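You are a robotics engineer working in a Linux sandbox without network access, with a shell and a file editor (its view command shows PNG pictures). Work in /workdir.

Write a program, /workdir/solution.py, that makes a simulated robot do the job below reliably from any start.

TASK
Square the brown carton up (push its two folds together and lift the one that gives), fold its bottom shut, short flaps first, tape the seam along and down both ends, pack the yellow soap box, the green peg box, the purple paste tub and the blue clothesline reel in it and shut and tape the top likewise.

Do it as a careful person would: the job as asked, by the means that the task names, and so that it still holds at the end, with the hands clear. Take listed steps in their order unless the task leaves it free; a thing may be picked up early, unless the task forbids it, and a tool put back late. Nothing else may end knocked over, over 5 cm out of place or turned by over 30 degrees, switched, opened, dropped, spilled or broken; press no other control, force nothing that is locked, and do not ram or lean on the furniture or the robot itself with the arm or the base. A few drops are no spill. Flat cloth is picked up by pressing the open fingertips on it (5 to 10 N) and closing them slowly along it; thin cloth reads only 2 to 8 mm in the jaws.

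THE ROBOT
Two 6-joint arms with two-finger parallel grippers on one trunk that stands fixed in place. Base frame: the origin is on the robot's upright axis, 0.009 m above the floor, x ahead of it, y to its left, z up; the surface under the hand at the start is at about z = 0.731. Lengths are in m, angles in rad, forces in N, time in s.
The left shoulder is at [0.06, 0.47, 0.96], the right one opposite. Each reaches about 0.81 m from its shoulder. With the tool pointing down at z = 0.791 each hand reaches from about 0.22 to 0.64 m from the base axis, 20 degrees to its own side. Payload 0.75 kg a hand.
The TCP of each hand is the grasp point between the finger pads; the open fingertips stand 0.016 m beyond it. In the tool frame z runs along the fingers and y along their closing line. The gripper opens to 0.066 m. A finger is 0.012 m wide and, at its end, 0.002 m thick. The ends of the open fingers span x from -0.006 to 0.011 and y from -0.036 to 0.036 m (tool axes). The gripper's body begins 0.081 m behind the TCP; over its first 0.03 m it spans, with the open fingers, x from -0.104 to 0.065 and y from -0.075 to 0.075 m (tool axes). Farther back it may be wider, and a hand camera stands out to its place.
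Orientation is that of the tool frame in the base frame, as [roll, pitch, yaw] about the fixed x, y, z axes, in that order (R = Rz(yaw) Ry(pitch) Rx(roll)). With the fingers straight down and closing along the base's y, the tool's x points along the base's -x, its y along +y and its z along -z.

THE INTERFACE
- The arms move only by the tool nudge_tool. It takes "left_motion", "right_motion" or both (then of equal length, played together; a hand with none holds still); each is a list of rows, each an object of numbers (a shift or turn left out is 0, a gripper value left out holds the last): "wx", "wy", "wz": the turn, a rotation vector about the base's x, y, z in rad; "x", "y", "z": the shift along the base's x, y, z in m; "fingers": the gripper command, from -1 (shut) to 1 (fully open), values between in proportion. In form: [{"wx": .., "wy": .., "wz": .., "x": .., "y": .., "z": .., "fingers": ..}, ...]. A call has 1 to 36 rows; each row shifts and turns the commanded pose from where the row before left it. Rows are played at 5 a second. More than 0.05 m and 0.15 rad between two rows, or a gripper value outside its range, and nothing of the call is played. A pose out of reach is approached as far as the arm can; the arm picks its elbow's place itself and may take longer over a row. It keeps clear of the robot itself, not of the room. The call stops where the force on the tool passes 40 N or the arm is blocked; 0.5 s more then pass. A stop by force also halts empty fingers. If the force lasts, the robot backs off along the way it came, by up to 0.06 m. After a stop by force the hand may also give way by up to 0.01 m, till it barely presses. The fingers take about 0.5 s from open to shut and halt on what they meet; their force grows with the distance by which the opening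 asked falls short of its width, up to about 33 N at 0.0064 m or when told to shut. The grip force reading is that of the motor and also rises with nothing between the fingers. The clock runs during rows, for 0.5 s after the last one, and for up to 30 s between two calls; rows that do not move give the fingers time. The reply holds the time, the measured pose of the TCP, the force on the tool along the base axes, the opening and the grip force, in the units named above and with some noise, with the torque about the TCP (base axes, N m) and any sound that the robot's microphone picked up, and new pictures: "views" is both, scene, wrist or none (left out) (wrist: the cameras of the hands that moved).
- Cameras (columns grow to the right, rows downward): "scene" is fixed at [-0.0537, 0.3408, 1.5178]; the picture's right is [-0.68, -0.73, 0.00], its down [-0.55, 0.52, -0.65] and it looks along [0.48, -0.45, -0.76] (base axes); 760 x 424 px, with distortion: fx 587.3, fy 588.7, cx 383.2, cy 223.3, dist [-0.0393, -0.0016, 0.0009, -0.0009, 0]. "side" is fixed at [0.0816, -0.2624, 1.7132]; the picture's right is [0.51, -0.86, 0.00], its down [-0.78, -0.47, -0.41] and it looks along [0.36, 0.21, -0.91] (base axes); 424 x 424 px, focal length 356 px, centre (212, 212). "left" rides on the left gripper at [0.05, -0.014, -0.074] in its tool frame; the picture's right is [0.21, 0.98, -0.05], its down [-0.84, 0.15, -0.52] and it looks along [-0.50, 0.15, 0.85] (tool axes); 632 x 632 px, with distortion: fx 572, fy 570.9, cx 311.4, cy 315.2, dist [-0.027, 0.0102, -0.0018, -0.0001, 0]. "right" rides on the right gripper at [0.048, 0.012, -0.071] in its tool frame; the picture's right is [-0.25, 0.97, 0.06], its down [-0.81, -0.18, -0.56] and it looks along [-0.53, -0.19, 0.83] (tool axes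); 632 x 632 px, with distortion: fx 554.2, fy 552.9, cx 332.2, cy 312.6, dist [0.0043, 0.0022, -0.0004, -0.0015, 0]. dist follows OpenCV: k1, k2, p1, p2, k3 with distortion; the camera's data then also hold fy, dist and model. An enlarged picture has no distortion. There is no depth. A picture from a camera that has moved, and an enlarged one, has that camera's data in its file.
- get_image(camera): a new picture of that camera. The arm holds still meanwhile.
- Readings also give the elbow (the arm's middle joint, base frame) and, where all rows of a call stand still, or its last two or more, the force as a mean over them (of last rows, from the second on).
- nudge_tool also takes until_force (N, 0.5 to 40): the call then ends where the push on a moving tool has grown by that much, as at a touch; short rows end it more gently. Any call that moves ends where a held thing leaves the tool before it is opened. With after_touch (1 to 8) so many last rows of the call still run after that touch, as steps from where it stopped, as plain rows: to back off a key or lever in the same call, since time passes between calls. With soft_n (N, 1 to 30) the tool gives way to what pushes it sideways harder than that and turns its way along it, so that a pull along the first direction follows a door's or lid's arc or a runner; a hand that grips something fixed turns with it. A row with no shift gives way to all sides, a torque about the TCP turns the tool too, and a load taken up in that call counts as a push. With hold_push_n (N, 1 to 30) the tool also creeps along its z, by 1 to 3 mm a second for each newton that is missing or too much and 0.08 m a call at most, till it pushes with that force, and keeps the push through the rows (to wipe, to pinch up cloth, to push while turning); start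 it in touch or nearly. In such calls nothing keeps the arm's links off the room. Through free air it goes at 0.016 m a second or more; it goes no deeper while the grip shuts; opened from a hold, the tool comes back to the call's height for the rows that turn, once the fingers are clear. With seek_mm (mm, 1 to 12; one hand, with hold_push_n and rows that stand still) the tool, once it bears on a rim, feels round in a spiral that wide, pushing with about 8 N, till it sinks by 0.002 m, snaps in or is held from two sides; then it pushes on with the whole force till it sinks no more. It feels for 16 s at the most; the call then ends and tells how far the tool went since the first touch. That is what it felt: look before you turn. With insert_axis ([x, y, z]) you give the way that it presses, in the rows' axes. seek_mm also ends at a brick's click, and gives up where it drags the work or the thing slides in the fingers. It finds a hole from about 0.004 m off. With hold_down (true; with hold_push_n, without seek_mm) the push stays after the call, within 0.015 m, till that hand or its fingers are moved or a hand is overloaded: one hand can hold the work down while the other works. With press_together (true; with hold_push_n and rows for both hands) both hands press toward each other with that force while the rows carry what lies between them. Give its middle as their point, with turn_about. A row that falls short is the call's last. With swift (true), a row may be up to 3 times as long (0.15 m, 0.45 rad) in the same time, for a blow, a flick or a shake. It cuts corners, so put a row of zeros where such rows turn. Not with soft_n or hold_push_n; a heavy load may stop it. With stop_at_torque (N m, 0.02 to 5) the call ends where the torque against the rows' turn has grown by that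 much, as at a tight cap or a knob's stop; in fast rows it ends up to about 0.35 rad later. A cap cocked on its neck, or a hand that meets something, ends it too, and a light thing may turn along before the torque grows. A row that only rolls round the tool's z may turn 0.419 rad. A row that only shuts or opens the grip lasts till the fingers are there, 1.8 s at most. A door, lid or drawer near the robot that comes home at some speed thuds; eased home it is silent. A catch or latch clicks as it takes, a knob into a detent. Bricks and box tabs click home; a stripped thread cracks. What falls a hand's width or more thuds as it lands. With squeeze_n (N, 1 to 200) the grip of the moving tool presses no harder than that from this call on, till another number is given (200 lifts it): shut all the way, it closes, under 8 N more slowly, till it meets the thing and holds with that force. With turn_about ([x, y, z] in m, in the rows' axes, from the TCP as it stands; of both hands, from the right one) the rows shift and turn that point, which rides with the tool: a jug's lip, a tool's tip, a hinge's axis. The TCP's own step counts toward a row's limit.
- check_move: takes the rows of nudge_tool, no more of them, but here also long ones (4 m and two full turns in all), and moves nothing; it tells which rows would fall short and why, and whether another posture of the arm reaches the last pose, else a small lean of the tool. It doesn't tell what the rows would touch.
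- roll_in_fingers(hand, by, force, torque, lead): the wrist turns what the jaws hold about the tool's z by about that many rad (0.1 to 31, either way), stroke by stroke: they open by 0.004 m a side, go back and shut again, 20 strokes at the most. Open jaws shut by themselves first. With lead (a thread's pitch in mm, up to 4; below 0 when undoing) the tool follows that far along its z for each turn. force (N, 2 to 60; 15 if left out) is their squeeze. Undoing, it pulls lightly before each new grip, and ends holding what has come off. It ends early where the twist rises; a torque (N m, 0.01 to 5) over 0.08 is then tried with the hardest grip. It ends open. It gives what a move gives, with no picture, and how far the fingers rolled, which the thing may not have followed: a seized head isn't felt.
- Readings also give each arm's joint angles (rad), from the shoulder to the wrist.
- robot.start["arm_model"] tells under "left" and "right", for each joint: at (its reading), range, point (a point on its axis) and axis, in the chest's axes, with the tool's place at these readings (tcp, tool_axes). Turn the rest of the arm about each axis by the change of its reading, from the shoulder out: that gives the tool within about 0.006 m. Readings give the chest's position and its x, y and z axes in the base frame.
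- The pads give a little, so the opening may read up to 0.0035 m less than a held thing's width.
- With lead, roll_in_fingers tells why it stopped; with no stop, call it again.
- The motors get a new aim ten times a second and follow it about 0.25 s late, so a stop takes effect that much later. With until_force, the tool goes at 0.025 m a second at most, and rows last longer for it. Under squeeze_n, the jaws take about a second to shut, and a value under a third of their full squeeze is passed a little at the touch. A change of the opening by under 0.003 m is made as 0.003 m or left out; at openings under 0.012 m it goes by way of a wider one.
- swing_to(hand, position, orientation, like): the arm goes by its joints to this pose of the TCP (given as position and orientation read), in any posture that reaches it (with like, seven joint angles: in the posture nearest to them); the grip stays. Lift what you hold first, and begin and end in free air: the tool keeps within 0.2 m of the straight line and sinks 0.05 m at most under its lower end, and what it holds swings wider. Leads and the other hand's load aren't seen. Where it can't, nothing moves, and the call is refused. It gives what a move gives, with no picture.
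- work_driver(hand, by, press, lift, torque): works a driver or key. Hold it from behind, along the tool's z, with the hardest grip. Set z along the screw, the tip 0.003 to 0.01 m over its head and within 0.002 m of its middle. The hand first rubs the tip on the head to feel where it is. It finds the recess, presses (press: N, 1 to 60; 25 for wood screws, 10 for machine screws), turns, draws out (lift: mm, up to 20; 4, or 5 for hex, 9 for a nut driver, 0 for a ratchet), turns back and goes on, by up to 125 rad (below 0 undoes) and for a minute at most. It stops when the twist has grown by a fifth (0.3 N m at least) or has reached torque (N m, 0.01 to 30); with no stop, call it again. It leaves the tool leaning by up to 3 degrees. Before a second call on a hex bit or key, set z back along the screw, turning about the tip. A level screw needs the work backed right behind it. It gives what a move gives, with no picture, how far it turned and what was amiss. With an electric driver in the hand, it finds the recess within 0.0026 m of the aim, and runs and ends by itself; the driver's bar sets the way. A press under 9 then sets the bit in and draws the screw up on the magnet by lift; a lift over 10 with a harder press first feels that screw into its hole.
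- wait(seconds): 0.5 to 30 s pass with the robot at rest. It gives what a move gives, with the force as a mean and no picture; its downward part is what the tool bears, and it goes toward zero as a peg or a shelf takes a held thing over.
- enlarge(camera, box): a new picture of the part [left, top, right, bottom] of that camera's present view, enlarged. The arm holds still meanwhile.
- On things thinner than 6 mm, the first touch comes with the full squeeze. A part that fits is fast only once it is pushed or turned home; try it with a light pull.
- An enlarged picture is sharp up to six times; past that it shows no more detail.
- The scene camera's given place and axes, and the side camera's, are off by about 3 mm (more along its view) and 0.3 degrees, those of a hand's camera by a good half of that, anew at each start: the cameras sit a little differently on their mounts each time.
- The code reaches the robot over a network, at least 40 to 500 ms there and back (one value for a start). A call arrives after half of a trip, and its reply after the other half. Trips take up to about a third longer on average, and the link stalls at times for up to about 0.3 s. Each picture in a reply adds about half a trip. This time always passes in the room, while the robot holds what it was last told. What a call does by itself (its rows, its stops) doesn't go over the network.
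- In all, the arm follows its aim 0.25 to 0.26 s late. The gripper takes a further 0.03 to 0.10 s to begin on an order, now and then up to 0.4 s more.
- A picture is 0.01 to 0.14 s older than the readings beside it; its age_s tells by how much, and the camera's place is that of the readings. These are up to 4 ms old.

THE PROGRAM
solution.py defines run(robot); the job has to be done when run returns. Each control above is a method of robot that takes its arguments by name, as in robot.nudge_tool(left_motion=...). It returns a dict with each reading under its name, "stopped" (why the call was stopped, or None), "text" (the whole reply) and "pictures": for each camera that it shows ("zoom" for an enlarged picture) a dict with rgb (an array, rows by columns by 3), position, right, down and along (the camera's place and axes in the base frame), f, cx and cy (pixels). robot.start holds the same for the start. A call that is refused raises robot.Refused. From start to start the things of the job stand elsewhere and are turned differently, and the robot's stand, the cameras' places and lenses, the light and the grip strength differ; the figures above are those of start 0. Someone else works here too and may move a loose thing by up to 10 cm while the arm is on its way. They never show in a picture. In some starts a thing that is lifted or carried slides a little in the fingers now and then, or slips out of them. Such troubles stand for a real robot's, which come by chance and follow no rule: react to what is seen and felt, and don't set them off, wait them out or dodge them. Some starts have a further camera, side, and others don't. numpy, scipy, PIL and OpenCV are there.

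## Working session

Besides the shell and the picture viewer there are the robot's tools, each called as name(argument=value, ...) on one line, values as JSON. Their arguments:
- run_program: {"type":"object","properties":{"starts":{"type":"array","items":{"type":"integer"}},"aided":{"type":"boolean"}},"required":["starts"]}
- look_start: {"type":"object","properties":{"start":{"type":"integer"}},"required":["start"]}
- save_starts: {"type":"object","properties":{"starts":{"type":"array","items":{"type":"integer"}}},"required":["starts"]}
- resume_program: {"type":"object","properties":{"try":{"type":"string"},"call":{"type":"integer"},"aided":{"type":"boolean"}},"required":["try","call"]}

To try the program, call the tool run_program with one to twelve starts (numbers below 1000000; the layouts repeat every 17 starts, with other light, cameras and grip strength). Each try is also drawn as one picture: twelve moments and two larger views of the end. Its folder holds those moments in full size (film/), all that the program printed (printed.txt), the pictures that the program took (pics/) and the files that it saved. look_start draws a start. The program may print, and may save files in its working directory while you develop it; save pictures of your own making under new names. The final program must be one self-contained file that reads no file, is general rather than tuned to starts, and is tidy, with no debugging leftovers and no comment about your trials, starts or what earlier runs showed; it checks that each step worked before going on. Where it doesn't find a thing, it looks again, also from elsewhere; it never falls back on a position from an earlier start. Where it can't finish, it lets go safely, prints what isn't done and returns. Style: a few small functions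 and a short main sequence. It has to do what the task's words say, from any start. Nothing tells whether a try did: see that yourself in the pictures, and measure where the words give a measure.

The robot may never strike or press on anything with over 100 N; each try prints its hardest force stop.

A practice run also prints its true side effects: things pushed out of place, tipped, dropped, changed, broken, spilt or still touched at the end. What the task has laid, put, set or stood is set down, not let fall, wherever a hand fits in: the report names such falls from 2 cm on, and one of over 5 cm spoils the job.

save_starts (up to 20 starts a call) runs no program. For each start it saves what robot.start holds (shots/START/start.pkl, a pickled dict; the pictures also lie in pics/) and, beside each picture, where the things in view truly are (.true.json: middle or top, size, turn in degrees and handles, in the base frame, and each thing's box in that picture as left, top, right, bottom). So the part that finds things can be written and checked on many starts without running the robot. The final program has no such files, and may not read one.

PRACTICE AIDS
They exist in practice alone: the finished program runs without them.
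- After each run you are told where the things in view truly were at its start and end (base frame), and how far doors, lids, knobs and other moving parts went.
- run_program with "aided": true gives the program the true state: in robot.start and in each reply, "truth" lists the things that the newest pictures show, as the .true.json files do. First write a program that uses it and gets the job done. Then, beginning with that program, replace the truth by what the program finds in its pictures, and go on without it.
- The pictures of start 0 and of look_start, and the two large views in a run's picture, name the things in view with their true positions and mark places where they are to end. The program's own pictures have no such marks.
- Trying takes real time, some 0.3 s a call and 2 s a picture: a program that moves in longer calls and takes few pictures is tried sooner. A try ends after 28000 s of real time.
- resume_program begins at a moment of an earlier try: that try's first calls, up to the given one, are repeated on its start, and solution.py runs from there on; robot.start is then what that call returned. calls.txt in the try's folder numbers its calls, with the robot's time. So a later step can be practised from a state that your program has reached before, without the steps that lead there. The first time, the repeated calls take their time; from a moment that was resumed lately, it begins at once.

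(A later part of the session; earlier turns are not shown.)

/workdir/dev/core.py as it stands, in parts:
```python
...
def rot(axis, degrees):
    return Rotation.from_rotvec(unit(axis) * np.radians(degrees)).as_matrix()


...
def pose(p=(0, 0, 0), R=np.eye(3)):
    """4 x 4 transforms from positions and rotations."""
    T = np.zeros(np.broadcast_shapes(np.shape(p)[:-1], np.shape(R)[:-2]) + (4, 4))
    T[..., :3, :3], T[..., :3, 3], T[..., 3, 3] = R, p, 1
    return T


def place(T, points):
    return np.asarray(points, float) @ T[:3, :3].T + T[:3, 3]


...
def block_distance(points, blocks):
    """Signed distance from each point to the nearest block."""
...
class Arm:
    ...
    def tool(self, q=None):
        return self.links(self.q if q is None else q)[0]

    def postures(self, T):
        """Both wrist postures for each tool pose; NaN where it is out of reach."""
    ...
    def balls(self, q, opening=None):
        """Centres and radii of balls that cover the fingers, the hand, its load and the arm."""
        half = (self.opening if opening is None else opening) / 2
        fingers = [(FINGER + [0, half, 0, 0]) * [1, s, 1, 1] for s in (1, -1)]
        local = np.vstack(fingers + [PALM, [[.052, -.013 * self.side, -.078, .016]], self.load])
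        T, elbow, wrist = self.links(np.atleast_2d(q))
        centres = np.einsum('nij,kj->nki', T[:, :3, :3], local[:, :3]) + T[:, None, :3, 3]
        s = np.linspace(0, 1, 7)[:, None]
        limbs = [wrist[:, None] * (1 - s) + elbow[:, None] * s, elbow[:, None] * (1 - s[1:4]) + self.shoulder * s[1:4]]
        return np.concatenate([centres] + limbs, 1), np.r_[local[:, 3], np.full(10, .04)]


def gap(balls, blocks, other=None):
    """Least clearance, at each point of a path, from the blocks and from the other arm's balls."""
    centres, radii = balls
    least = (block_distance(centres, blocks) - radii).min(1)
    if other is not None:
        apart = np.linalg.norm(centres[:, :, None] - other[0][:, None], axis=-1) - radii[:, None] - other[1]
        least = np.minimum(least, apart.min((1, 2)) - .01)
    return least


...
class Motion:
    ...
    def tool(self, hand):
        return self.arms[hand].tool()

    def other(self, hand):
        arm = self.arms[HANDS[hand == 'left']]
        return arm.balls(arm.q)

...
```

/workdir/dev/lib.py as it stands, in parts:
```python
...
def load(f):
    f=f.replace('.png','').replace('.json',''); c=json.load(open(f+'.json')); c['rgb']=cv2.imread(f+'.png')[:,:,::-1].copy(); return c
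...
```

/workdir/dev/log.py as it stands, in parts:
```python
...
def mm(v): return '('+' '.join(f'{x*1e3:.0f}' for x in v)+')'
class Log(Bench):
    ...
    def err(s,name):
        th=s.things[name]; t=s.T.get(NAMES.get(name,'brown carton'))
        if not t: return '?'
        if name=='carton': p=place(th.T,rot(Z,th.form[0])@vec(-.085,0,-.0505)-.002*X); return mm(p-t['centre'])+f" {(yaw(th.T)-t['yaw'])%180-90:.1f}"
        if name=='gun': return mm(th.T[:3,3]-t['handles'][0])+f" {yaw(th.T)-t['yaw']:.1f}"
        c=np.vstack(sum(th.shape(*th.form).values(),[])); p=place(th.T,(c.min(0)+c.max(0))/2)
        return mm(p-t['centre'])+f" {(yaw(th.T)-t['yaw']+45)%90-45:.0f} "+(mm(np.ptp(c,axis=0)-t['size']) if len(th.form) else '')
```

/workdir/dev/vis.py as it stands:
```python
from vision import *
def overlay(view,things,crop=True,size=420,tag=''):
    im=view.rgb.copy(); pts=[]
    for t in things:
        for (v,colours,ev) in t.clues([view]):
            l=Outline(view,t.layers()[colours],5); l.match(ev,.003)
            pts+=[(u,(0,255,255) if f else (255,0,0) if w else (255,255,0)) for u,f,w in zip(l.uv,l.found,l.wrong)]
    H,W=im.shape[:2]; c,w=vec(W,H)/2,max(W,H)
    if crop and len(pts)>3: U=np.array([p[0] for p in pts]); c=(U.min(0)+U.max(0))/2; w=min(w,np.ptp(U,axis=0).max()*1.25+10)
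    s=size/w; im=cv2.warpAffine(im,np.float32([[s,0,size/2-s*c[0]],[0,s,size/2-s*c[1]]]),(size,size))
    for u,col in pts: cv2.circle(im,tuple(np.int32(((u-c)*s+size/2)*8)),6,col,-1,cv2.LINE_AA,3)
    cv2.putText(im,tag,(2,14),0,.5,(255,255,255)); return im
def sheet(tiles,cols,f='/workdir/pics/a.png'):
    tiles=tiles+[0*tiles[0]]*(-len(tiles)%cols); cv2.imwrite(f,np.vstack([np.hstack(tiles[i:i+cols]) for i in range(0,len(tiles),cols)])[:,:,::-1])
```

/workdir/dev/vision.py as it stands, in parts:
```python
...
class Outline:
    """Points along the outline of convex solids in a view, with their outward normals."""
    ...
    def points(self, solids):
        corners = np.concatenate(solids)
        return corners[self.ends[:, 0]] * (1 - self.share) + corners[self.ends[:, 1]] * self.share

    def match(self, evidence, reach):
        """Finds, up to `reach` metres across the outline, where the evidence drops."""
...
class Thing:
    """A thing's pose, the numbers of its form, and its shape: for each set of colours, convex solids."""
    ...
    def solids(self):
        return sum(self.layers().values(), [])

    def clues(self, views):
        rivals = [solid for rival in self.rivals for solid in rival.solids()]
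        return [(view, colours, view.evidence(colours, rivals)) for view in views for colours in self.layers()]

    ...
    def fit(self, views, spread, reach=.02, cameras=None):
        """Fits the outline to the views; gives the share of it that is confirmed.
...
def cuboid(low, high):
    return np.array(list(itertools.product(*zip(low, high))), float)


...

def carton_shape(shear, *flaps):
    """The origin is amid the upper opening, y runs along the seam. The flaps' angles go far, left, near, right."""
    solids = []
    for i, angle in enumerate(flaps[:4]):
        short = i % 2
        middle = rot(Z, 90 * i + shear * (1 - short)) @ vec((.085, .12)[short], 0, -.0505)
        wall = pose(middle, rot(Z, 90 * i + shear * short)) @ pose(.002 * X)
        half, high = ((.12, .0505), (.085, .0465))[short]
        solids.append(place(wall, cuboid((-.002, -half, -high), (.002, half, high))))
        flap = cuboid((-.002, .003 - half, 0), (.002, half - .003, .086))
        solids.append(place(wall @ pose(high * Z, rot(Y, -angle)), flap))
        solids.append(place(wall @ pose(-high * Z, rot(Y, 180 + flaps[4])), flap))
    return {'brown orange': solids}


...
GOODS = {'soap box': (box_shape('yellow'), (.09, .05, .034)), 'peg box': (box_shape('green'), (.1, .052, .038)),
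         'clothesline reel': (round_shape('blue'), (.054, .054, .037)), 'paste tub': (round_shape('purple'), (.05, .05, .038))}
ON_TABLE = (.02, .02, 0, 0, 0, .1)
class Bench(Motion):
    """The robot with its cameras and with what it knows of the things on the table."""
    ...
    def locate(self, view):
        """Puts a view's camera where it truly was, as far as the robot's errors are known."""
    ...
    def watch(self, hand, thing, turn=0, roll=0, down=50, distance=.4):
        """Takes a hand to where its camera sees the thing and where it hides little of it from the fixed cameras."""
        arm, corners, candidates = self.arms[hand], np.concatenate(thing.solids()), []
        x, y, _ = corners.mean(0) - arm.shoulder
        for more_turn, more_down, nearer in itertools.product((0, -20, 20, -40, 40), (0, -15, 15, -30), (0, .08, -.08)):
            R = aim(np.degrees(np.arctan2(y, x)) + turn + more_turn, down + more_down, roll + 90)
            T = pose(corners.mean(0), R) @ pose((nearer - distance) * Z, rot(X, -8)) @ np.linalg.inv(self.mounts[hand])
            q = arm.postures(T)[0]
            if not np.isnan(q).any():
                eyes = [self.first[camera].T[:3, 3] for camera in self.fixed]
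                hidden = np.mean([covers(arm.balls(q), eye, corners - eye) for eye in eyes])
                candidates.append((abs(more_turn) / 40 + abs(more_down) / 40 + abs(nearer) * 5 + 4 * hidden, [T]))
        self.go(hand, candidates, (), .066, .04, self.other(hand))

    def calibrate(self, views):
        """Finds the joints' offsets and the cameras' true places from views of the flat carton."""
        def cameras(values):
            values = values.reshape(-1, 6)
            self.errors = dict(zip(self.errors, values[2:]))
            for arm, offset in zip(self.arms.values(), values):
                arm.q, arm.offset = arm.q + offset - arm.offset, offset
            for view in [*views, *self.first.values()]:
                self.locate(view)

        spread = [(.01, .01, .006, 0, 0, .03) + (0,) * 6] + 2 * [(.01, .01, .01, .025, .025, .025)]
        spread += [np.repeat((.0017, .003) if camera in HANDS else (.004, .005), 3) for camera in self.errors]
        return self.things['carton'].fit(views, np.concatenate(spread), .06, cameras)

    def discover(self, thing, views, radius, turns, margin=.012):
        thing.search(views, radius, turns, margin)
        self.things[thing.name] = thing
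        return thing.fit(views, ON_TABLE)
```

run_program(starts=[5,0,4,12,30,7], aided=true)

```text
start 5: the program ran to its end; ended at 71 s after 38 calls; force stops 0; side effects: none; picture: runs/073_start5/film.png
truly, at the start (base frame, m): brown carton middle [0.429, -0.085, 0.744], turned -92.0 degrees; yellow soap box middle [0.455, 0.213, 0.772], turned 85.0 degrees; brown carton inside top [0.385, -0.084, 0.831], turned -92.0 degrees; green peg box middle [0.558, 0.206, 0.774], turned -37.0 degrees; purple paste tub middle [0.629, 0.265, 0.774], turned 51.0 degrees; blue clothesline reel middle [0.656, 0.163, 0.774], turned 21.0 degrees; goods board middle [0.553, 0.207, 0.749], turned -85.0 degrees; brown carton left bottom flap middle [0.341, -0.047, 0.751], turned to 0.0 degrees (shut 90.0, open 0.0); brown carton front bottom flap middle [0.336, -0.082, 0.744], turned to 0.0 degrees (shut 90.0, open 0.0); brown carton back bottom flap middle [0.329, -0.252, 0.754], turned to 0.0 degrees (shut 90.0, open 0.0); brown carton left wall middle [0.431, -0.05, 0.751], turned to 2.0 degrees (shut 90.0, open 0.0); brown carton right bottom flap middle [0.332, -0.287, 0.747], turned to -0.0 degrees (shut 90.0, open 0.0); brown carton back wall middle [0.423, -0.255, 0.754], turned to 178.0 degrees (shut 90.0, open 0.0); brown carton left top flap middle [0.52, -0.054, 0.751], turned to 0.0 degrees (shut 90.0, open 0.0); brown carton front top flap middle [0.523, -0.089, 0.744], turned to 0.0 degrees (shut 90.0, open 0.0); brown carton back top flap middle [0.517, -0.259, 0.754], turned to 0.0 degrees (shut 90.0, open 0.0)
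truly, at the end (base frame, m): yellow soap box middle [0.455, 0.213, 0.772], turned 85.0 degrees; brown carton inside top [0.385, -0.084, 0.831], turned -92.0 degrees; green peg box middle [0.558, 0.206, 0.774], turned -37.0 degrees; purple paste tub middle [0.629, 0.265, 0.774], turned 51.0 degrees; blue clothesline reel middle [0.656, 0.163, 0.774], turned 21.0 degrees; goods board middle [0.553, 0.207, 0.749], turned -85.0 degrees; brown carton right bottom flap middle [0.332, -0.287, 0.747], turned to -0.0 degrees (shut 90.0, open 0.0); red tape gun middle [0.462, -0.486, 0.771], turned -10.0 degrees; brown carton back bottom flap middle [0.329, -0.252, 0.754], turned to 0.0 degrees (shut 90.0, open 0.0); brown carton right wall middle [0.422, -0.29, 0.747], turned to 2.0 degrees (shut 90.0, open 0.0); brown carton back wall middle [0.423, -0.255, 0.754], turned to 178.0 degrees (shut 90.0, open 0.0); brown carton left wall middle [0.431, -0.05, 0.751], turned to 2.0 degrees (shut 90.0, open 0.0); brown carton left top flap middle [0.52, -0.054, 0.751], turned to 0.0 degrees (shut 90.0, open 0.0); brown carton right top flap middle [0.512, -0.294, 0.747], turned to -0.0 degrees (shut 90.0, open 0.0); brown carton left bottom flap middle [0.341, -0.047, 0.751], turned to 0.0 degrees (shut 90.0, open 0.0); brown carton front top flap middle [0.523, -0.089, 0.744], turned to 0.0 degrees (shut 90.0, open 0.0)
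truly, parts that move: brown carton left bottom flap turns from 90 (shut) to 0 (open) degrees: 0 at the start, 0 to 0 on the way, 0 at the end; brown carton front bottom flap turns from 90 (shut) to 0 (open) degrees: 0 at the start, 0 to 0 on the way, 0 at the end; brown carton back bottom flap turns from 90 (shut) to 0 (open) degrees: 0 at the start, 0 to 0 on the way, 0 at the end; brown carton left wall turns from 90 (shut) to 0 (open) degrees: 2 at the start, 2 to 2 on the way, 2 at the end; brown carton right bottom flap turns from 90 (shut) to 0 (open) degrees: -0 at the start, -0 to -0 on the way, -0 at the end; brown carton back wall turns from 90 (shut) to 0 (open) degrees: 178 at the start, 178 to 178 on the way, 178 at the end; brown carton left top flap turns from 90 (shut) to 0 (open) degrees: 0 at the start, 0 to 0 on the way, 0 at the end; brown carton front top flap turns from 90 (shut) to 0 (open) degrees: 0 at the start, 0 to 0 on the way, 0 at the end
1.0 (3 2 2) -0.0 [ 1.  -0.7  0.8 -1.9  0.2 -0.3] [ 0.2 -0.1 -0.2  1.5 -1.3  0.1]

start 0: the program crashed; ended at 53 s after 27 calls; force stops 0; side effects: none; picture: runs/073_start0/film.png
truly, at the start (base frame, m): brown carton middle [0.299, -0.134, 0.732], turned -88.0 degrees; yellow soap box middle [0.591, 0.132, 0.758], turned -82.0 degrees; brown carton inside top [0.255, -0.135, 0.819], turned -88.0 degrees; green peg box middle [0.493, 0.149, 0.76], turned -43.0 degrees; purple paste tub middle [0.4, 0.078, 0.762], turned 71.0 degrees; blue clothesline reel middle [0.38, 0.152, 0.761], turned 101.0 degrees; goods board middle [0.486, 0.122, 0.736], turned 100.0 degrees; brown carton left wall middle [0.299, -0.099, 0.739], turned to 2.0 degrees (shut 90.0, open 0.0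); brown carton left top flap middle [0.388, -0.097, 0.739], turned to 0.0 degrees (shut 90.0, open 0.0); brown carton front top flap middle [0.393, -0.132, 0.732], turned to 0.0 degrees (shut 90.0, open 0.0); brown carton left bottom flap middle [0.209, -0.102, 0.739], turned to 0.0 degrees (shut 90.0, open 0.0); brown carton front bottom flap middle [0.206, -0.137, 0.732], turned to 0.0 degrees (shut 90.0, open 0.0); brown carton back wall middle [0.304, -0.304, 0.742], turned to 178.0 degrees (shut 90.0, open 0.0); brown carton back top flap middle [0.398, -0.301, 0.742], turned to 0.0 degrees (shut 90.0, open 0.0); brown carton back bottom flap middle [0.21, -0.307, 0.742], turned to 0.0 degrees (shut 90.0, open 0.0); carton leaflet middle [0.676, -0.295, 0.863], turned -95.0 degrees
truly, at the end (base frame, m): brown carton middle [0.299, -0.134, 0.732], turned -88.0 degrees; yellow soap box middle [0.591, 0.132, 0.758], turned -82.0 degrees; brown carton inside top [0.255, -0.135, 0.819], turned -88.0 degrees; green peg box middle [0.493, 0.149, 0.76], turned -43.0 degrees; purple paste tub middle [0.4, 0.078, 0.762], turned 71.0 degrees; blue clothesline reel middle [0.38, 0.152, 0.761], turned 101.0 degrees; brown carton left wall middle [0.299, -0.099, 0.739], turned to 2.0 degrees (shut 90.0, open 0.0); brown carton back bottom flap middle [0.21, -0.307, 0.742], turned to 0.0 degrees (shut 90.0, open 0.0); brown carton left top flap middle [0.388, -0.097, 0.739], turned to 0.0 degrees (shut 90.0, open 0.0); brown carton left bottom flap middle [0.209, -0.102, 0.739], turned to 0.0 degrees (shut 90.0, open 0.0); brown carton front top flap middle [0.393, -0.132, 0.732], turned to 0.0 degrees (shut 90.0, open 0.0); brown carton front bottom flap middle [0.206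, -0.137, 0.732], turned to 0.0 degrees (shut 90.0, open 0.0); brown carton back wall middle [0.304, -0.304, 0.742], turned to 178.0 degrees (shut 90.0, open 0.0); goods board middle [0.486, 0.122, 0.736], turned 100.0 degrees; brown carton back top flap middle [0.398, -0.301, 0.742], turned to 0.0 degrees (shut 90.0, open 0.0); red tape gun middle [0.366, -0.573, 0.76], turned 55.0 degrees
truly, parts that move: brown carton left wall turns from 90 (shut) to 0 (open) degrees: 2 at the start, 2 to 2 on the way, 2 at the end; brown carton left top flap turns from 90 (shut) to 0 (open) degrees: 0 at the start, 0 to 0 on the way, 0 at the end; brown carton front top flap turns from 90 (shut) to 0 (open) degrees: 0 at the start, 0 to 0 on the way, 0 at the end; brown carton left bottom flap turns from 90 (shut) to 0 (open) degrees: 0 at the start, 0 to 0 on the way, 0 at the end; brown carton front bottom flap turns from 90 (shut) to 0 (open) degrees: 0 at the start, 0 to 0 on the way, 0 at the end; brown carton back wall turns from 90 (shut) to 0 (open) degrees: 178 at the start, 178 to 178 on the way, 178 at the end; brown carton back top flap turns from 90 (shut) to 0 (open) degrees: 0 at the start, 0 to 0 on the way, 0 at the end; brown carton back bottom flap turns from 90 (shut) to 0 (open) degrees: 0 at the start, 0 to 0 on the way, 0 at the end
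[25] right hand out of reach, approached as far as the arm can: row 8 (row 8: the arm would meet the robot's body; short by 0.012 m and 0.052 rad)
[26] right hand out of reach, approached as far as the arm can: row 1 (row 1: the arm would meet the robot's body; short by 0.02 m and 0.07 rad)
[27] right hand out of reach, approached as far as the arm can: row 1 (row 1: the arm would meet the robot's body; short by 0.019 m and 0.07 rad)
Traceback (most recent call last):
  File "solution.py", line 11, in run
    for turn,roll,down in ((35,90,55),(0,160,45),(-35,-90,55),(0,-30,65),(0,0,45)): b.watch(h,carton,turn,roll,down); views.append(b.view(h))
                                                                                    ~~~~~~~^^^^^^^^^^^^^^^^^^^^^^^^^
  File "/workdir/dev/vision.py", line 326, in watch
    self.go(hand, candidates, (), .066, .04, self.other(hand))
    ~~~~~~~^^^^^^^^^^^^^^^^^^^^^^^^^^^^^^^^^^^^^^^^^^^^^^^^^^^
  File "/workdir/dev/vision.py", line 311, in go
    self.travel(hand, path[0], self.room())
    ~~~~~~~~~~~^^^^^^^^^^^^^^^^^^^^^^^^^^^^
  File "/workdir/dev/core.py", line 406, in travel
    raise Failed(f'the {hand} arm does not get to its place')
core.Failed: the right arm does not get to its place

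start 4: the program ran to its end; ended at 66 s after 38 calls; force stops 0; side effects: none; picture: runs/073_start4/film.png
truly, at the start (base frame, m): brown carton middle [0.425, -0.099, 0.738], turned -49.0 degrees; yellow soap box middle [0.351, 0.234, 0.766], turned 105.0 degrees; brown carton inside top [0.391, -0.128, 0.825], turned -49.0 degrees; green peg box middle [0.462, 0.274, 0.768], turned -63.0 degrees; purple paste tub middle [0.319, 0.146, 0.768], turned 121.0 degrees; blue clothesline reel middle [0.262, 0.195, 0.767], turned 159.0 degrees; brown carton left bottom flap middle [0.334, -0.131, 0.745], turned to 0.0 degrees (shut 90.0, open 0.0); brown carton left wall middle [0.402, -0.072, 0.745], turned to 2.0 degrees (shut 90.0, open 0.0); brown carton front bottom flap middle [0.354, -0.16, 0.738], turned to 0.0 degrees (shut 90.0, open 0.0); brown carton left top flap middle [0.47, -0.014, 0.745], turned to 0.0 degrees (shut 90.0, open 0.0); brown carton front top flap middle [0.496, -0.038, 0.738], turned to 0.0 degrees (shut 90.0, open 0.0); goods board middle [0.37, 0.233, 0.742], turned 131.0 degrees; brown carton back bottom flap middle [0.464, -0.289, 0.748], turned to 0.0 degrees (shut 90.0, open 0.0); brown carton back wall middle [0.536, -0.228, 0.748], turned to 178.0 degrees (shut 90.0, open 0.0); brown carton back top flap middle [0.607, -0.166, 0.748], turned to 0.0 degrees (shut 90.0, open 0.0); carton leaflet middle [0.723, 0.054, 0.869], turned -50.0 degrees
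truly, at the end (base frame, m): brown carton middle [0.425, -0.099, 0.738], turned -49.0 degrees; yellow soap box middle [0.351, 0.234, 0.766], turned 105.0 degrees; brown carton inside top [0.391, -0.128, 0.825], turned -49.0 degrees; green peg box middle [0.462, 0.274, 0.768], turned -63.0 degrees; purple paste tub middle [0.319, 0.146, 0.768], turned 121.0 degrees; blue clothesline reel middle [0.262, 0.195, 0.767], turned 159.0 degrees; brown carton back bottom flap middle [0.464, -0.289, 0.748], turned to 0.0 degrees (shut 90.0, open 0.0); goods board middle [0.37, 0.233, 0.742], turned 131.0 degrees; brown carton back wall middle [0.536, -0.228, 0.748], turned to 178.0 degrees (shut 90.0, open 0.0); brown carton front bottom flap middle [0.354, -0.16, 0.738], turned to 0.0 degrees (shut 90.0, open 0.0); brown carton back top flap middle [0.607, -0.166, 0.748], turned to 0.0 degrees (shut 90.0, open 0.0); brown carton left bottom flap middle [0.334, -0.131, 0.745], turned to 0.0 degrees (shut 90.0, open 0.0); red tape gun middle [0.736, -0.406, 0.765], turned 31.0 degrees; brown carton left wall middle [0.402, -0.072, 0.745], turned to 2.0 degrees (shut 90.0, open 0.0); brown carton front top flap middle [0.496, -0.038, 0.738], turned to 0.0 degrees (shut 90.0, open 0.0)
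truly, parts that move: brown carton left bottom flap turns from 90 (shut) to 0 (open) degrees: 0 at the start, 0 to 0 on the way, 0 at the end; brown carton left wall turns from 90 (shut) to 0 (open) degrees: 2 at the start, 2 to 2 on the way, 2 at the end; brown carton front bottom flap turns from 90 (shut) to 0 (open) degrees: 0 at the start, 0 to 0 on the way, 0 at the end; brown carton left top flap turns from 90 (shut) to 0 (open) degrees: 0 at the start, 0 to 0 on the way, 0 at the end; brown carton front top flap turns from 90 (shut) to 0 (open) degrees: 0 at the start, 0 to 0 on the way, 0 at the end; brown carton back bottom flap turns from 90 (shut) to 0 (open) degrees: 0 at the start, 0 to 0 on the way, 0 at the end; brown carton back wall turns from 90 (shut) to 0 (open) degrees: 178 at the start, 178 to 178 on the way, 178 at the end; brown carton back top flap turns from 90 (shut) to 0 (open) degrees: 0 at the start, 0 to 0 on the way, 0 at the end
1.0 (-4 1 2) -0.3 [-1.1 -0.2  0.6  3.7  0.3  1.2] [ 0.2 -0.4 -0.   0.1  1.7 -2.4]

start 12: the program crashed; ended at 45 s after 22 calls; force stops 0; side effects: none; picture: runs/073_start12/film.png
truly, at the start (base frame, m): brown carton middle [0.311, -0.283, 0.737], turned -88.0 degrees; yellow soap box middle [0.288, 0.004, 0.764], turned 83.0 degrees; brown carton inside top [0.267, -0.285, 0.824], turned -88.0 degrees; green peg box middle [0.378, 0.013, 0.765], turned -18.0 degrees; purple paste tub middle [0.483, 0.053, 0.765], turned 143.0 degrees; blue clothesline reel middle [0.474, -0.037, 0.766], turned 122.0 degrees; brown carton back wall middle [0.318, -0.453, 0.747], turned to 178.0 degrees (shut 90.0, open 0.0); brown carton back bottom flap middle [0.225, -0.457, 0.747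], turned to 0.0 degrees (shut 90.0, open 0.0); brown carton left wall middle [0.31, -0.248, 0.744], turned to 2.0 degrees (shut 90.0, open 0.0); brown carton front bottom flap middle [0.218, -0.287, 0.737], turned to 0.0 degrees (shut 90.0, open 0.0); brown carton left bottom flap middle [0.22, -0.252, 0.744], turned to 0.0 degrees (shut 90.0, open 0.0); brown carton back top flap middle [0.412, -0.449, 0.747], turned to 0.0 degrees (shut 90.0, open 0.0); brown carton front top flap middle [0.405, -0.279, 0.737], turned to 0.0 degrees (shut 90.0, open 0.0); brown carton left top flap middle [0.4, -0.245, 0.744], turned to 0.0 degrees (shut 90.0, open 0.0); carton leaflet middle [0.598, -0.42, 0.868], turned -89.0 degrees; red tape gun middle [0.262, -0.662, 0.765], turned 5.0 degrees
truly, at the end (base frame, m): brown carton middle [0.311, -0.283, 0.737], turned -88.0 degrees; yellow soap box middle [0.288, 0.004, 0.764], turned 83.0 degrees; brown carton inside top [0.267, -0.285, 0.824], turned -88.0 degrees; green peg box middle [0.378, 0.013, 0.765], turned -18.0 degrees; purple paste tub middle [0.483, 0.053, 0.765], turned 143.0 degrees; blue clothesline reel middle [0.474, -0.037, 0.766], turned 122.0 degrees; goods board middle [0.382, 0.019, 0.742], turned -91.0 degrees; brown carton back bottom flap middle [0.225, -0.457, 0.747], turned to 0.0 degrees (shut 90.0, open 0.0); red tape gun middle [0.262, -0.662, 0.765], turned 5.0 degrees; brown carton back wall middle [0.318, -0.453, 0.747], turned to 178.0 degrees (shut 90.0, open 0.0); brown carton left wall middle [0.31, -0.248, 0.744], turned to 2.0 degrees (shut 90.0, open 0.0); brown carton left top flap middle [0.4, -0.245, 0.744], turned to 0.0 degrees (shut 90.0, open 0.0); brown carton left bottom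 flap middle [0.22, -0.252, 0.744], turned to 0.0 degrees (shut 90.0, open 0.0); brown carton front top flap middle [0.405, -0.279, 0.737], turned to 0.0 degrees (shut 90.0, open 0.0); brown carton front bottom flap middle [0.218, -0.287, 0.737], turned to 0.0 degrees (shut 90.0, open 0.0); brown carton back top flap middle [0.412, -0.449, 0.747], turned to 0.0 degrees (shut 90.0, open 0.0)
truly, parts that move: brown carton back wall turns from 90 (shut) to 0 (open) degrees: 178 at the start, 178 to 178 on the way, 178 at the end; brown carton back bottom flap turns from 90 (shut) to 0 (open) degrees: 0 at the start, 0 to 0 on the way, 0 at the end; brown carton left wall turns from 90 (shut) to 0 (open) degrees: 2 at the start, 2 to 2 on the way, 2 at the end; brown carton front bottom flap turns from 90 (shut) to 0 (open) degrees: 0 at the start, 0 to 0 on the way, 0 at the end; brown carton left bottom flap turns from 90 (shut) to 0 (open) degrees: 0 at the start, 0 to 0 on the way, 0 at the end; brown carton back top flap turns from 90 (shut) to 0 (open) degrees: 0 at the start, 0 to 0 on the way, 0 at the end; brown carton front top flap turns from 90 (shut) to 0 (open) degrees: 0 at the start, 0 to 0 on the way, 0 at the end; brown carton left top flap turns from 90 (shut) to 0 (open) degrees: 0 at the start, 0 to 0 on the way, 0 at the end
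[20] right hand out of reach, approached as far as the arm can: row 9 (row 9: the arm would meet the robot's body; short by 0.01 m and 0.07 rad)
[21] right hand out of reach, approached as far as the arm can: row 1 (row 1: the arm would meet the robot's body; short by 0.013 m and 0.105 rad)
[22] right hand out of reach, approached as far as the arm can: row 1 (row 1: the arm would meet the robot's body; short by 0.013 m and 0.105 rad)
Traceback (most recent call last):
  File "solution.py", line 11, in run
    for turn,roll,down in ((35,90,55),(0,160,45),(-35,-90,55),(0,-30,65),(0,0,45)): b.watch(h,carton,turn,roll,down); views.append(b.view(h))
                                                                                    ~~~~~~~^^^^^^^^^^^^^^^^^^^^^^^^^
  File "/workdir/dev/vision.py", line 326, in watch
    self.go(hand, candidates, (), .066, .04, self.other(hand))
    ~~~~~~~^^^^^^^^^^^^^^^^^^^^^^^^^^^^^^^^^^^^^^^^^^^^^^^^^^^
  File "/workdir/dev/vision.py", line 311, in go
    self.travel(hand, path[0], self.room())
    ~~~~~~~~~~~^^^^^^^^^^^^^^^^^^^^^^^^^^^^
  File "/workdir/dev/core.py", line 406, in travel
    raise Failed(f'the {hand} arm does not get to its place')
core.Failed: the right arm does not get to its place

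start 30: the program ran to its end; ended at 69 s after 38 calls; force stops 0; side effects: none; picture: runs/073_start30/film.png
truly, at the start (base frame, m): brown carton middle [0.332, -0.087, 0.745], turned -82.0 degrees; yellow soap box middle [0.321, 0.119, 0.772], turned -57.0 degrees; brown carton inside top [0.287, -0.093, 0.831], turned -82.0 degrees; green peg box middle [0.42, 0.136, 0.774], turned 101.0 degrees; purple paste tub middle [0.482, 0.2, 0.775], turned 125.0 degrees; blue clothesline reel middle [0.491, 0.125, 0.774], turned 16.0 degrees; brown carton left wall middle [0.327, -0.052, 0.751], turned to 2.0 degrees (shut 90.0, open 0.0); brown carton left bottom flap middle [0.238, -0.065, 0.751], turned to 0.0 degrees (shut 90.0, open 0.0); brown carton front bottom flap middle [0.239, -0.1, 0.745], turned to 0.0 degrees (shut 90.0, open 0.0); brown carton left top flap middle [0.416, -0.039, 0.751], turned to 0.0 degrees (shut 90.0, open 0.0); brown carton front top flap middle [0.424, -0.073, 0.745], turned to 0.0 degrees (shut 90.0, open 0.0); brown carton back wall middle [0.356, -0.255, 0.754], turned to 178.0 degrees (shut 90.0, open 0.0); brown carton back bottom flap middle [0.263, -0.268, 0.754], turned to 0.0 degrees (shut 90.0, open 0.0); brown carton back top flap middle [0.449, -0.241, 0.754], turned to 0.0 degrees (shut 90.0, open 0.0); goods board middle [0.413, 0.154, 0.749], turned -78.0 degrees; carton leaflet middle [0.672, -0.161, 0.875], turned -84.0 degrees
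truly, at the end (base frame, m): brown carton middle [0.332, -0.087, 0.745], turned -82.0 degrees; yellow soap box middle [0.321, 0.119, 0.772], turned -57.0 degrees; brown carton inside top [0.287, -0.093, 0.831], turned -82.0 degrees; green peg box middle [0.42, 0.136, 0.774], turned 101.0 degrees; purple paste tub middle [0.482, 0.2, 0.775], turned 125.0 degrees; blue clothesline reel middle [0.491, 0.125, 0.774], turned 16.0 degrees; goods board middle [0.413, 0.154, 0.749], turned -78.0 degrees; red tape gun middle [0.412, -0.512, 0.772], turned -55.0 degrees; brown carton left wall middle [0.327, -0.052, 0.751], turned to 2.0 degrees (shut 90.0, open 0.0); brown carton left top flap middle [0.416, -0.039, 0.751], turned to 0.0 degrees (shut 90.0, open 0.0); brown carton left bottom flap middle [0.238, -0.065, 0.751], turned to 0.0 degrees (shut 90.0, open 0.0); brown carton right wall middle [0.361, -0.29, 0.748], turned to 2.0 degrees (shut 90.0, open 0.0); brown carton front top flap middle [0.424, -0.073, 0.745], turned to 0.0 degrees (shut 90.0, open 0.0); brown carton back wall middle [0.356, -0.255, 0.754], turned to 178.0 degrees (shut 90.0, open 0.0); brown carton front bottom flap middle [0.239, -0.1, 0.745], turned to 0.0 degrees (shut 90.0, open 0.0); brown carton right top flap middle [0.45, -0.277, 0.748], turned to -0.0 degrees (shut 90.0, open 0.0)
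truly, parts that move: brown carton left wall turns from 90 (shut) to 0 (open) degrees: 2 at the start, 2 to 2 on the way, 2 at the end; brown carton left bottom flap turns from 90 (shut) to 0 (open) degrees: 0 at the start, 0 to 0 on the way, 0 at the end; brown carton front bottom flap turns from 90 (shut) to 0 (open) degrees: 0 at the start, 0 to 0 on the way, 0 at the end; brown carton left top flap turns from 90 (shut) to 0 (open) degrees: 0 at the start, 0 to 0 on the way, 0 at the end; brown carton front top flap turns from 90 (shut) to 0 (open) degrees: 0 at the start, 0 to 0 on the way, 0 at the end; brown carton back wall turns from 90 (shut) to 0 (open) degrees: 178 at the start, 178 to 178 on the way, 178 at the end; brown carton back bottom flap turns from 90 (shut) to 0 (open) degrees: 0 at the start, 0 to 0 on the way, 0 at the end; brown carton back top flap turns from 90 (shut) to 0 (open) degrees: 0 at the start, 0 to 0 on the way, 0 at the end
0.92 (-1 -0 -1) 0.2 [-0.7  0.2 -0.2  0.8 -1.1  0.8] [-0.5 -0.2  0.2  1.2  0.2  0.8]

start 7: the program ran to its end; ended at 62 s after 35 calls; force stops 0; side effects: none; picture: runs/073_start7/film.png
truly, at the start (base frame, m): brown carton middle [0.445, -0.163, 0.751], turned -79.0 degrees; yellow soap box middle [0.453, 0.132, 0.78], turned 92.0 degrees; brown carton inside top [0.401, -0.172, 0.838], turned -79.0 degrees; green peg box middle [0.56, 0.113, 0.782], turned -79.0 degrees; purple paste tub middle [0.648, 0.16, 0.782], turned 83.0 degrees; blue clothesline reel middle [0.649, 0.081, 0.781], turned 25.0 degrees; brown carton front bottom flap middle [0.353, -0.181, 0.751], turned to 0.0 degrees (shut 90.0, open 0.0); brown carton left bottom flap middle [0.35, -0.146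, 0.758], turned to 0.0 degrees (shut 90.0, open 0.0); brown carton back bottom flap middle [0.385, -0.348, 0.761], turned to 0.0 degrees (shut 90.0, open 0.0); brown carton left wall middle [0.438, -0.129, 0.758], turned to 2.0 degrees (shut 90.0, open 0.0); brown carton back wall middle [0.477, -0.33, 0.761], turned to 178.0 degrees (shut 90.0, open 0.0); brown carton right bottom flap middle [0.395, -0.381, 0.754], turned to -0.0 degrees (shut 90.0, open 0.0); brown carton right wall middle [0.484, -0.365, 0.754], turned to 2.0 degrees (shut 90.0, open 0.0); brown carton left top flap middle [0.527, -0.112, 0.758], turned to 0.0 degrees (shut 90.0, open 0.0); brown carton front top flap middle [0.537, -0.145, 0.751], turned to 0.0 degrees (shut 90.0, open 0.0); brown carton back top flap middle [0.569, -0.312, 0.761], turned to 0.0 degrees (shut 90.0, open 0.0)
truly, at the end (base frame, m): brown carton middle [0.445, -0.163, 0.751], turned -79.0 degrees; yellow soap box middle [0.453, 0.132, 0.78], turned 92.0 degrees; brown carton inside top [0.401, -0.172, 0.838], turned -79.0 degrees; green peg box middle [0.56, 0.113, 0.782], turned -79.0 degrees; purple paste tub middle [0.648, 0.16, 0.782], turned 83.0 degrees; blue clothesline reel middle [0.649, 0.081, 0.781], turned 25.0 degrees; goods board middle [0.555, 0.128, 0.756], turned -91.0 degrees; red tape gun middle [0.512, -0.59, 0.778], turned 38.0 degrees; brown carton left top flap middle [0.527, -0.112, 0.758], turned to 0.0 degrees (shut 90.0, open 0.0); brown carton right wall middle [0.484, -0.365, 0.754], turned to 2.0 degrees (shut 90.0, open 0.0); brown carton left wall middle [0.438, -0.129, 0.758], turned to 2.0 degrees (shut 90.0, open 0.0); brown carton right bottom flap middle [0.395, -0.381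, 0.754], turned to -0.0 degrees (shut 90.0, open 0.0); brown carton back wall middle [0.477, -0.33, 0.761], turned to 178.0 degrees (shut 90.0, open 0.0); brown carton right top flap middle [0.572, -0.348, 0.754], turned to -0.0 degrees (shut 90.0, open 0.0); brown carton back bottom flap middle [0.385, -0.348, 0.761], turned to 0.0 degrees (shut 90.0, open 0.0); brown carton back top flap middle [0.569, -0.312, 0.761], turned to 0.0 degrees (shut 90.0, open 0.0)
truly, parts that move: brown carton front bottom flap turns from 90 (shut) to 0 (open) degrees: 0 at the start, 0 to 0 on the way, 0 at the end; brown carton left bottom flap turns from 90 (shut) to 0 (open) degrees: 0 at the start, 0 to 0 on the way, 0 at the end; brown carton back bottom flap turns from 90 (shut) to 0 (open) degrees: 0 at the start, 0 to 0 on the way, 0 at the end; brown carton left wall turns from 90 (shut) to 0 (open) degrees: 2 at the start, 2 to 2 on the way, 2 at the end; brown carton back wall turns from 90 (shut) to 0 (open) degrees: 178 at the start, 178 to 178 on the way, 178 at the end; brown carton right bottom flap turns from 90 (shut) to 0 (open) degrees: -0 at the start, -0 to -0 on the way, -0 at the end; brown carton right wall turns from 90 (shut) to 0 (open) degrees: 2 at the start, 2 to 2 on the way, 2 at the end; brown carton left top flap turns from 90 (shut) to 0 (open) degrees: 0 at the start, 0 to 0 on the way, 0 at the end
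0.99 (-1 -4 -0) -0.3 [ 0.3  0.1 -0.4 -1.7 -0.  -1.8] [ 1.  -0.2  0.5 -3.3 -0.5 -2.7]
```

```bash
cd /workdir
cd dev; cat > t2.py <<'E'
from log import *
import time
for n in (5,4,30,7):
    b,views,full,zb,w=pickle.load(open(f'/workdir/runs/073_start{n}/cal.pkl','rb')); t0=time.time()
    q=b.calibrate(views); c=b.things['carton']; print(n,round(q,2),b.err('carton'),*[np.degrees(a.offset).round(1) for a in b.arms.values()],round(time.time()-t0,1),[v.rgb.shape[:2] for v in views[-2:]])
    im=np.full((330,470,3),255,np.uint8)
    for v,col,ev in c.clues(views):
        S=c.solids(); l=Outline(v,S); l.match(ev,.004); P=place(np.linalg.inv(c.T),l.points(S))+(0,0,.0505); e=l.shift/l.scale
        for p,d in zip(P[l.found],e[l.found]):
            k=1 if abs(p[1])>.203 else 2; p=p*.85; p[k]+=np.sign(p[k])*d*20
            cv2.circle(im,(int(235-p[1]*1e3),int(165+p[2]*1e3)),1,dict(left=(255,0,0),right=(0,0,255)).get(v.camera,(0,170,0)),-1)
    cv2.rectangle(im,(235-174,165-116),(235+174,165+116),(0,0,0)); tiles=globals().setdefault('tiles',[]); tiles.append(im)
    if n==5: T2=[overlay(views[i],[c],size=470,crop=False) for i in (0,1,5,8)]
cv2.imwrite('/workdir/pics/a.png',np.vstack([np.hstack(tiles),np.hstack(T2)])[:,:,::-1])
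E
python3 t2.py
```

```text
5 1.0 (3 2 2) -0.0 [ 1.  -0.7  0.8 -1.9  0.2 -0.3] [ 0.2 -0.1 -0.2  1.5 -1.3  0.1] 0.8 [(422, 760), (424, 424)]
4 1.0 (-4 1 2) -0.3 [-1.1 -0.2  0.6  3.7  0.3  1.2] [ 0.2 -0.4 -0.   0.1  1.7 -2.4] 0.8 [(422, 760), (424, 424)]
30 0.92 (-1 -0 -1) 0.2 [-0.7  0.2 -0.2  0.8 -1.1  0.8] [-0.5 -0.2  0.2  1.2  0.2  0.8] 0.8 [(422, 760), (424, 424)]
7 0.99 (-1 -4 -0) -0.3 [ 0.3  0.1 -0.4 -1.7 -0.  -1.8] [ 1.  -0.2  0.5 -3.3 -0.5 -2.7] 0.8 [(422, 760), (424, 424)]
```

View /workdir/pics/a.png

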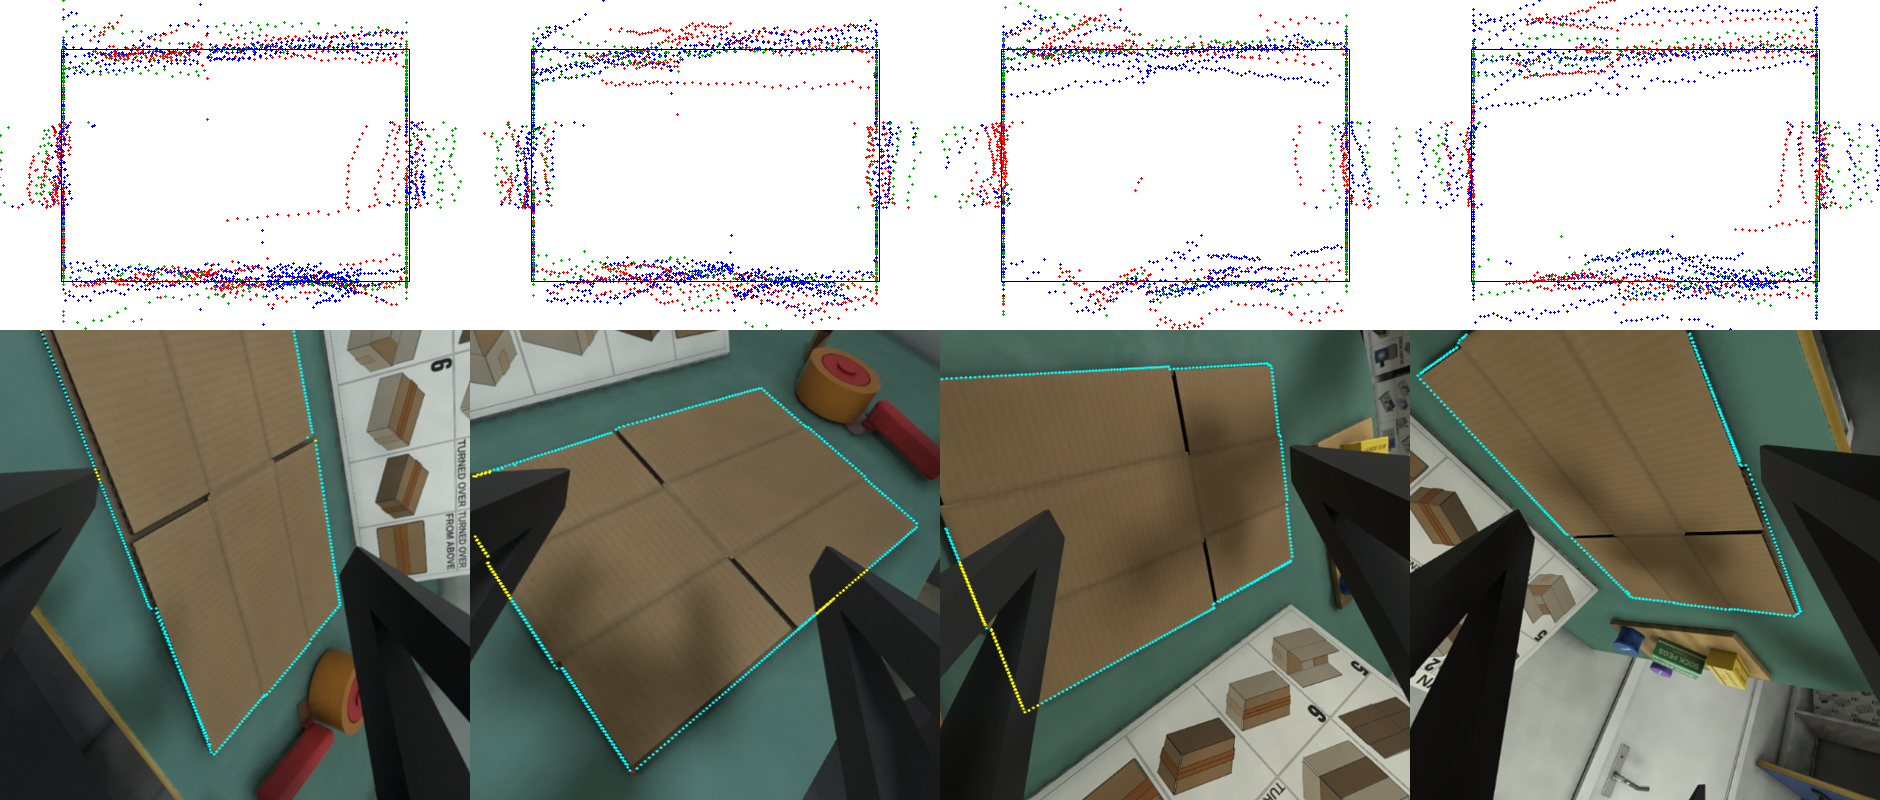

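```bash
cd /workdir/dev; cat > t2.py <<'E'
from log import *
import inspect,vision
src=inspect.getsource(carton_shape).replace("(-.002, .003 - half, 0), (.002, half - .003, .086)","(-.002, flaps[5+short] - half, 0), (.002, half - flaps[5+short], flaps[7+short])").replace("(-.002, -half, -high), (.002, half, high)","(-.002, -half-flaps[9], -high), (.002, half+flaps[9], high)").replace('carton_shape','shape2')
exec(src)
cal=inspect.getsource(Bench.calibrate).replace("(.01, .01, .006, 0, 0, .03) + (0,) * 6","(.0004,.0004,.0004,0,0,.005,.2,0,0,0,0,0)+(.002,)*5").replace('    def calibrate','if 1:\n    def cal2'); exec(cal)
for n in (5,4,30,7):
    L=lambda: pickle.load(open(f'/workdir/runs/073_start{n}/cal.pkl','rb'))
    b,views,*_=L(); b.calibrate(views); c=b.things['carton']; t=b.T['brown carton']
    b2,views,*_=L(); c2=b2.things['carton']; c2.T=c.T.copy(); c2.T[:3,3]-=place(c.T,rot(Z,-88)@vec(-.085,0,-.0505)-.002*X)-t['centre']; c2.shape=shape2; c2.form=np.r_[c.form,.003,.003,.086,.086,0]
    cal2(b2,views); print(n,c2.form[0].round(2),c2.form[6:]*1e3,b2.err('carton'))
    for h in HANDS:
        a=b.arms[h]; o=[]
        for p,R in (((.4,-.2+.12*a.side,.8),aim(-90*a.side+20,15)),((.4,-.2+.08*a.side,.93),aim(-90*a.side+20,40,90)),((.4,.1+(a.side-1)*.3,.77),aim(0,85,90))):
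            q=a.postures(pose(p,R))[0]; o.append(mm(place(c.T@np.linalg.inv(c2.T),a.tool(q-a.offset+b2.arms[h].offset)[:3,3])-p))
        print('   ',h,*o,np.degrees(b2.arms[h].offset).round(1),mm(b2.errors[h]))
E
python3 t2.py
```

```text
5 -88.09 [ 3.582  3.322 85.669 85.706  0.471] (0 0 0) 0.0
    left (1 1 -0) (1 0 0) (2 0 0) [ 0.8 -0.5  0.7 -2.   0.1 -0.6] (-2 1 -0 0 -1 -0)
    right (2 3 -2) (3 3 -2) (2 3 -2) [ 0.2  0.4 -0.2  1.6 -1.4  0.4] (0 -0 -3 4 1 1)
4 -87.99 [ 2.552  1.632 86.591 86.112  1.478] (-0 -0 0) -0.3
    left (-2 2 1) (-1 1 1) (-1 1 1) [-0.9  0.   0.3  3.8  0.2  1.4] (-2 -0 1 1 -0 0)
    right (-3 -0 1) (-2 -0 2) (-4 -0 2) [-0.1 -0.3 -0.1  0.1  1.6 -2.6] (1 -3 1 2 3 1)
30 -88.14 [ 2.475  2.845 86.621 86.138  1.093] (-0 -0 0) 0.2
    left (0 0 1) (-0 0 0) (-0 0 0) [-0.5  0.1 -0.2  0.8 -1.   0.8] (0 0 0 1 -1 -1)
    right (-1 -1 1) (-2 -1 1) (-2 -1 1) [-0.6 -0.6  0.4  1.2  0.2  0.6] (-0 1 -0 -2 1 1)
7 -88.18 [ 2.74   2.192 86.432 86.514  0.954] (-0 -0 0) -0.2
    left (1 -2 1) (-0 -1 0) (-1 -1 1) [ 0.5 -0.3  0.1 -1.8  0.2 -1.7] (2 2 0 -1 2 0)
    right (1 -3 -2) (1 -2 -0) (2 -3 -1) [ 1.2  0.3 -0.2 -3.  -0.4 -2.8] (2 -1 0 1 2 0)
```

```bash
cd /workdir/dev; python3 - <<'E'
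s=open('vision.py').read()
s=s.replace("cuboid((-.002, -half, -high), (.002, half, high))","cuboid((-.002, -half - .001, -high), (.002, half + .001, high))").replace("rot(X, -8))","rot(X, -2))")
open('vision.py','w').write(s)
s=open('core.py').read()
s=s.replace('''        limbs = [wrist[:, None] * (1 - s) + elbow[:, None] * s, elbow[:, None] * (1 - s[1:4]) + self.shoulder * s[1:4]]
        return np.concatenate([centres] + limbs, 1), np.r_[local[:, 3], np.full(10, .04)]''','''        limbs = [wrist[:, None] * (1 - s) + elbow[:, None] * s, elbow[:, None] * (1 - s[1:]) + self.shoulder * s[1:]]
        return np.concatenate([centres] + limbs, 1), np.r_[local[:, 3], np.full(11, .04), .06, .08]''')
s=s.replace('''from the blocks and from the other arm's balls."""
    centres, radii = balls
    least = (block_distance(centres, blocks) - radii).min(1)
    if other is not None:
        apart = np.linalg.norm(centres[:, :, None] - other[0][:, None], axis=-1) - radii[:, None] - other[1]
        least = np.minimum(least, apart.min((1, 2)) - .01)
    return least''','''from the blocks, from the own upper arm and from other balls."""
    def apart(a, b):
        return (np.linalg.norm(a[0][:, :, None] - b[0][:, None], axis=-1) - a[1][:, None] - b[1]).min((1, 2))

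    centres, radii = balls
    own = apart((centres[:, :-13], radii[:-13]), (centres[:, -5::2], radii[-5::2])) - .04
    least = np.minimum((block_distance(centres, blocks) - radii).min(1), own)
    return least if other is None else np.minimum(least, apart(balls, other) - .01)''')
open('core.py','w').write(s)
E
cat > t3.py <<'E'
from log import *
tiles=[]
for n in (5,4,30,7):
    b,views,full,zb,w=pickle.load(open(f'/workdir/runs/073_start{n}/cal.pkl','rb')); b.calibrate(views)
    for v in full+zb+w: b.locate(v)
    c=b.things['carton']; C=c.T@pose((-.007,0,-.0505),rot(Y,90)); b.table=C[2,3]; print(n,'table',round(b.table-b.T['brown carton']['foot_top_z'][0],4))
    for k in('board','leaflet'):
        t=b.things[k]; e0=b.err(k); t.T[2,3]=b.table; q=t.fit(full+views,ON_TABLE); print('  ',k,e0,'->',b.err(k),round(q,2))
    B=b.things['board'].T
    for k,(shape,size) in GOODS.items():
        t=Thing(k,shape,B@pose(.013*Z),size); q=b.discover(t,zb[:1]+w[:1],.2,range(0,180,15),.008); q=t.fit(zb[:1]+w[:1],ON_TABLE+(.005,.003,.002),.01); print('  ',k,b.err(k),round(q,2))
    g=Thing('gun',gun_shape,C@pose((-.03,-.32,.029))); q=b.discover(g,full[:1]+w[1:],.2,range(-90,91,8)); print('   gun',b.err('gun'),round(q,2))
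    tiles+=[overlay(w[1],[g],size=460),overlay(w[0],[b.things[k] for k in GOODS],size=460)]
sheet(tiles[::2]+tiles[1::2],4)
E
python3 t3.py
```

```text
5 table 0.0012
   board (-1 2 -3) -0  -> (2 7 1) 0  0.8
   leaflet (2 2 -3) 1  -> (7 4 1) 0  0.85
   soap box (-1 4 1) 0 (-1 0 1) 0.87
   peg box (-1 4 1) 0 (-4 -2 1) 0.84
   clothesline reel (0 4 1) -16 (-2 -2 0) 0.94
   paste tub (0 5 1) -0 (-0 -0 1) 0.92
   gun (14 3 1) 0.4 0.82
4 table 0.0011
   board (-6 3 4) 0  -> (1 -1 2) 1  0.76
   leaflet (1 -3 4) 1  -> (-2 1 1) -1  0.82
   soap box (-4 2 1) -1 (-1 -0 -2) 0.95
   peg box (-1 3 1) -0 (-1 -5 -2) 0.88
   clothesline reel (-4 -0 2) 33 (-1 -1 -1) 0.92
   paste tub (-4 0 1) -34 (0 0 -0) 0.94
   gun (4 4 1) -0.1 0.85
30 table -0.0002
   board (6 6 -3) -0  -> (2 -8 0) -0  0.78
   leaflet (14 3 -3) -1  -> (1 6 0) -1  0.69
   soap box (3 -3 0) -0 (-0 1 0) 0.95
   peg box (2 -4 0) 0 (-0 1 -0) 0.69
   clothesline reel (6 -5 0) -19 (1 1 -0) 0.68
   paste tub (2 -2 0) -38 (-2 -2 -1) 0.9
   gun (3 -10 -0) 1.5 0.74
7 table -0.0004
   board (15 -13 -10) 1  -> (12 -14 -1) -0  0.63
   leaflet ? -> ? 0.84
   soap box (1 -5 -1) -1 (-0 -1 -1) 0.93
   peg box (4 -5 -1) 0 (0 -6 -1) 0.77
   clothesline reel (2 -7 -1) 18 (1 1 1) 0.81
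   paste tub (3 -5 -1) -25 (-1 -1 -1) 0.69
   gun (3 1 -0) -0.2 0.72
```

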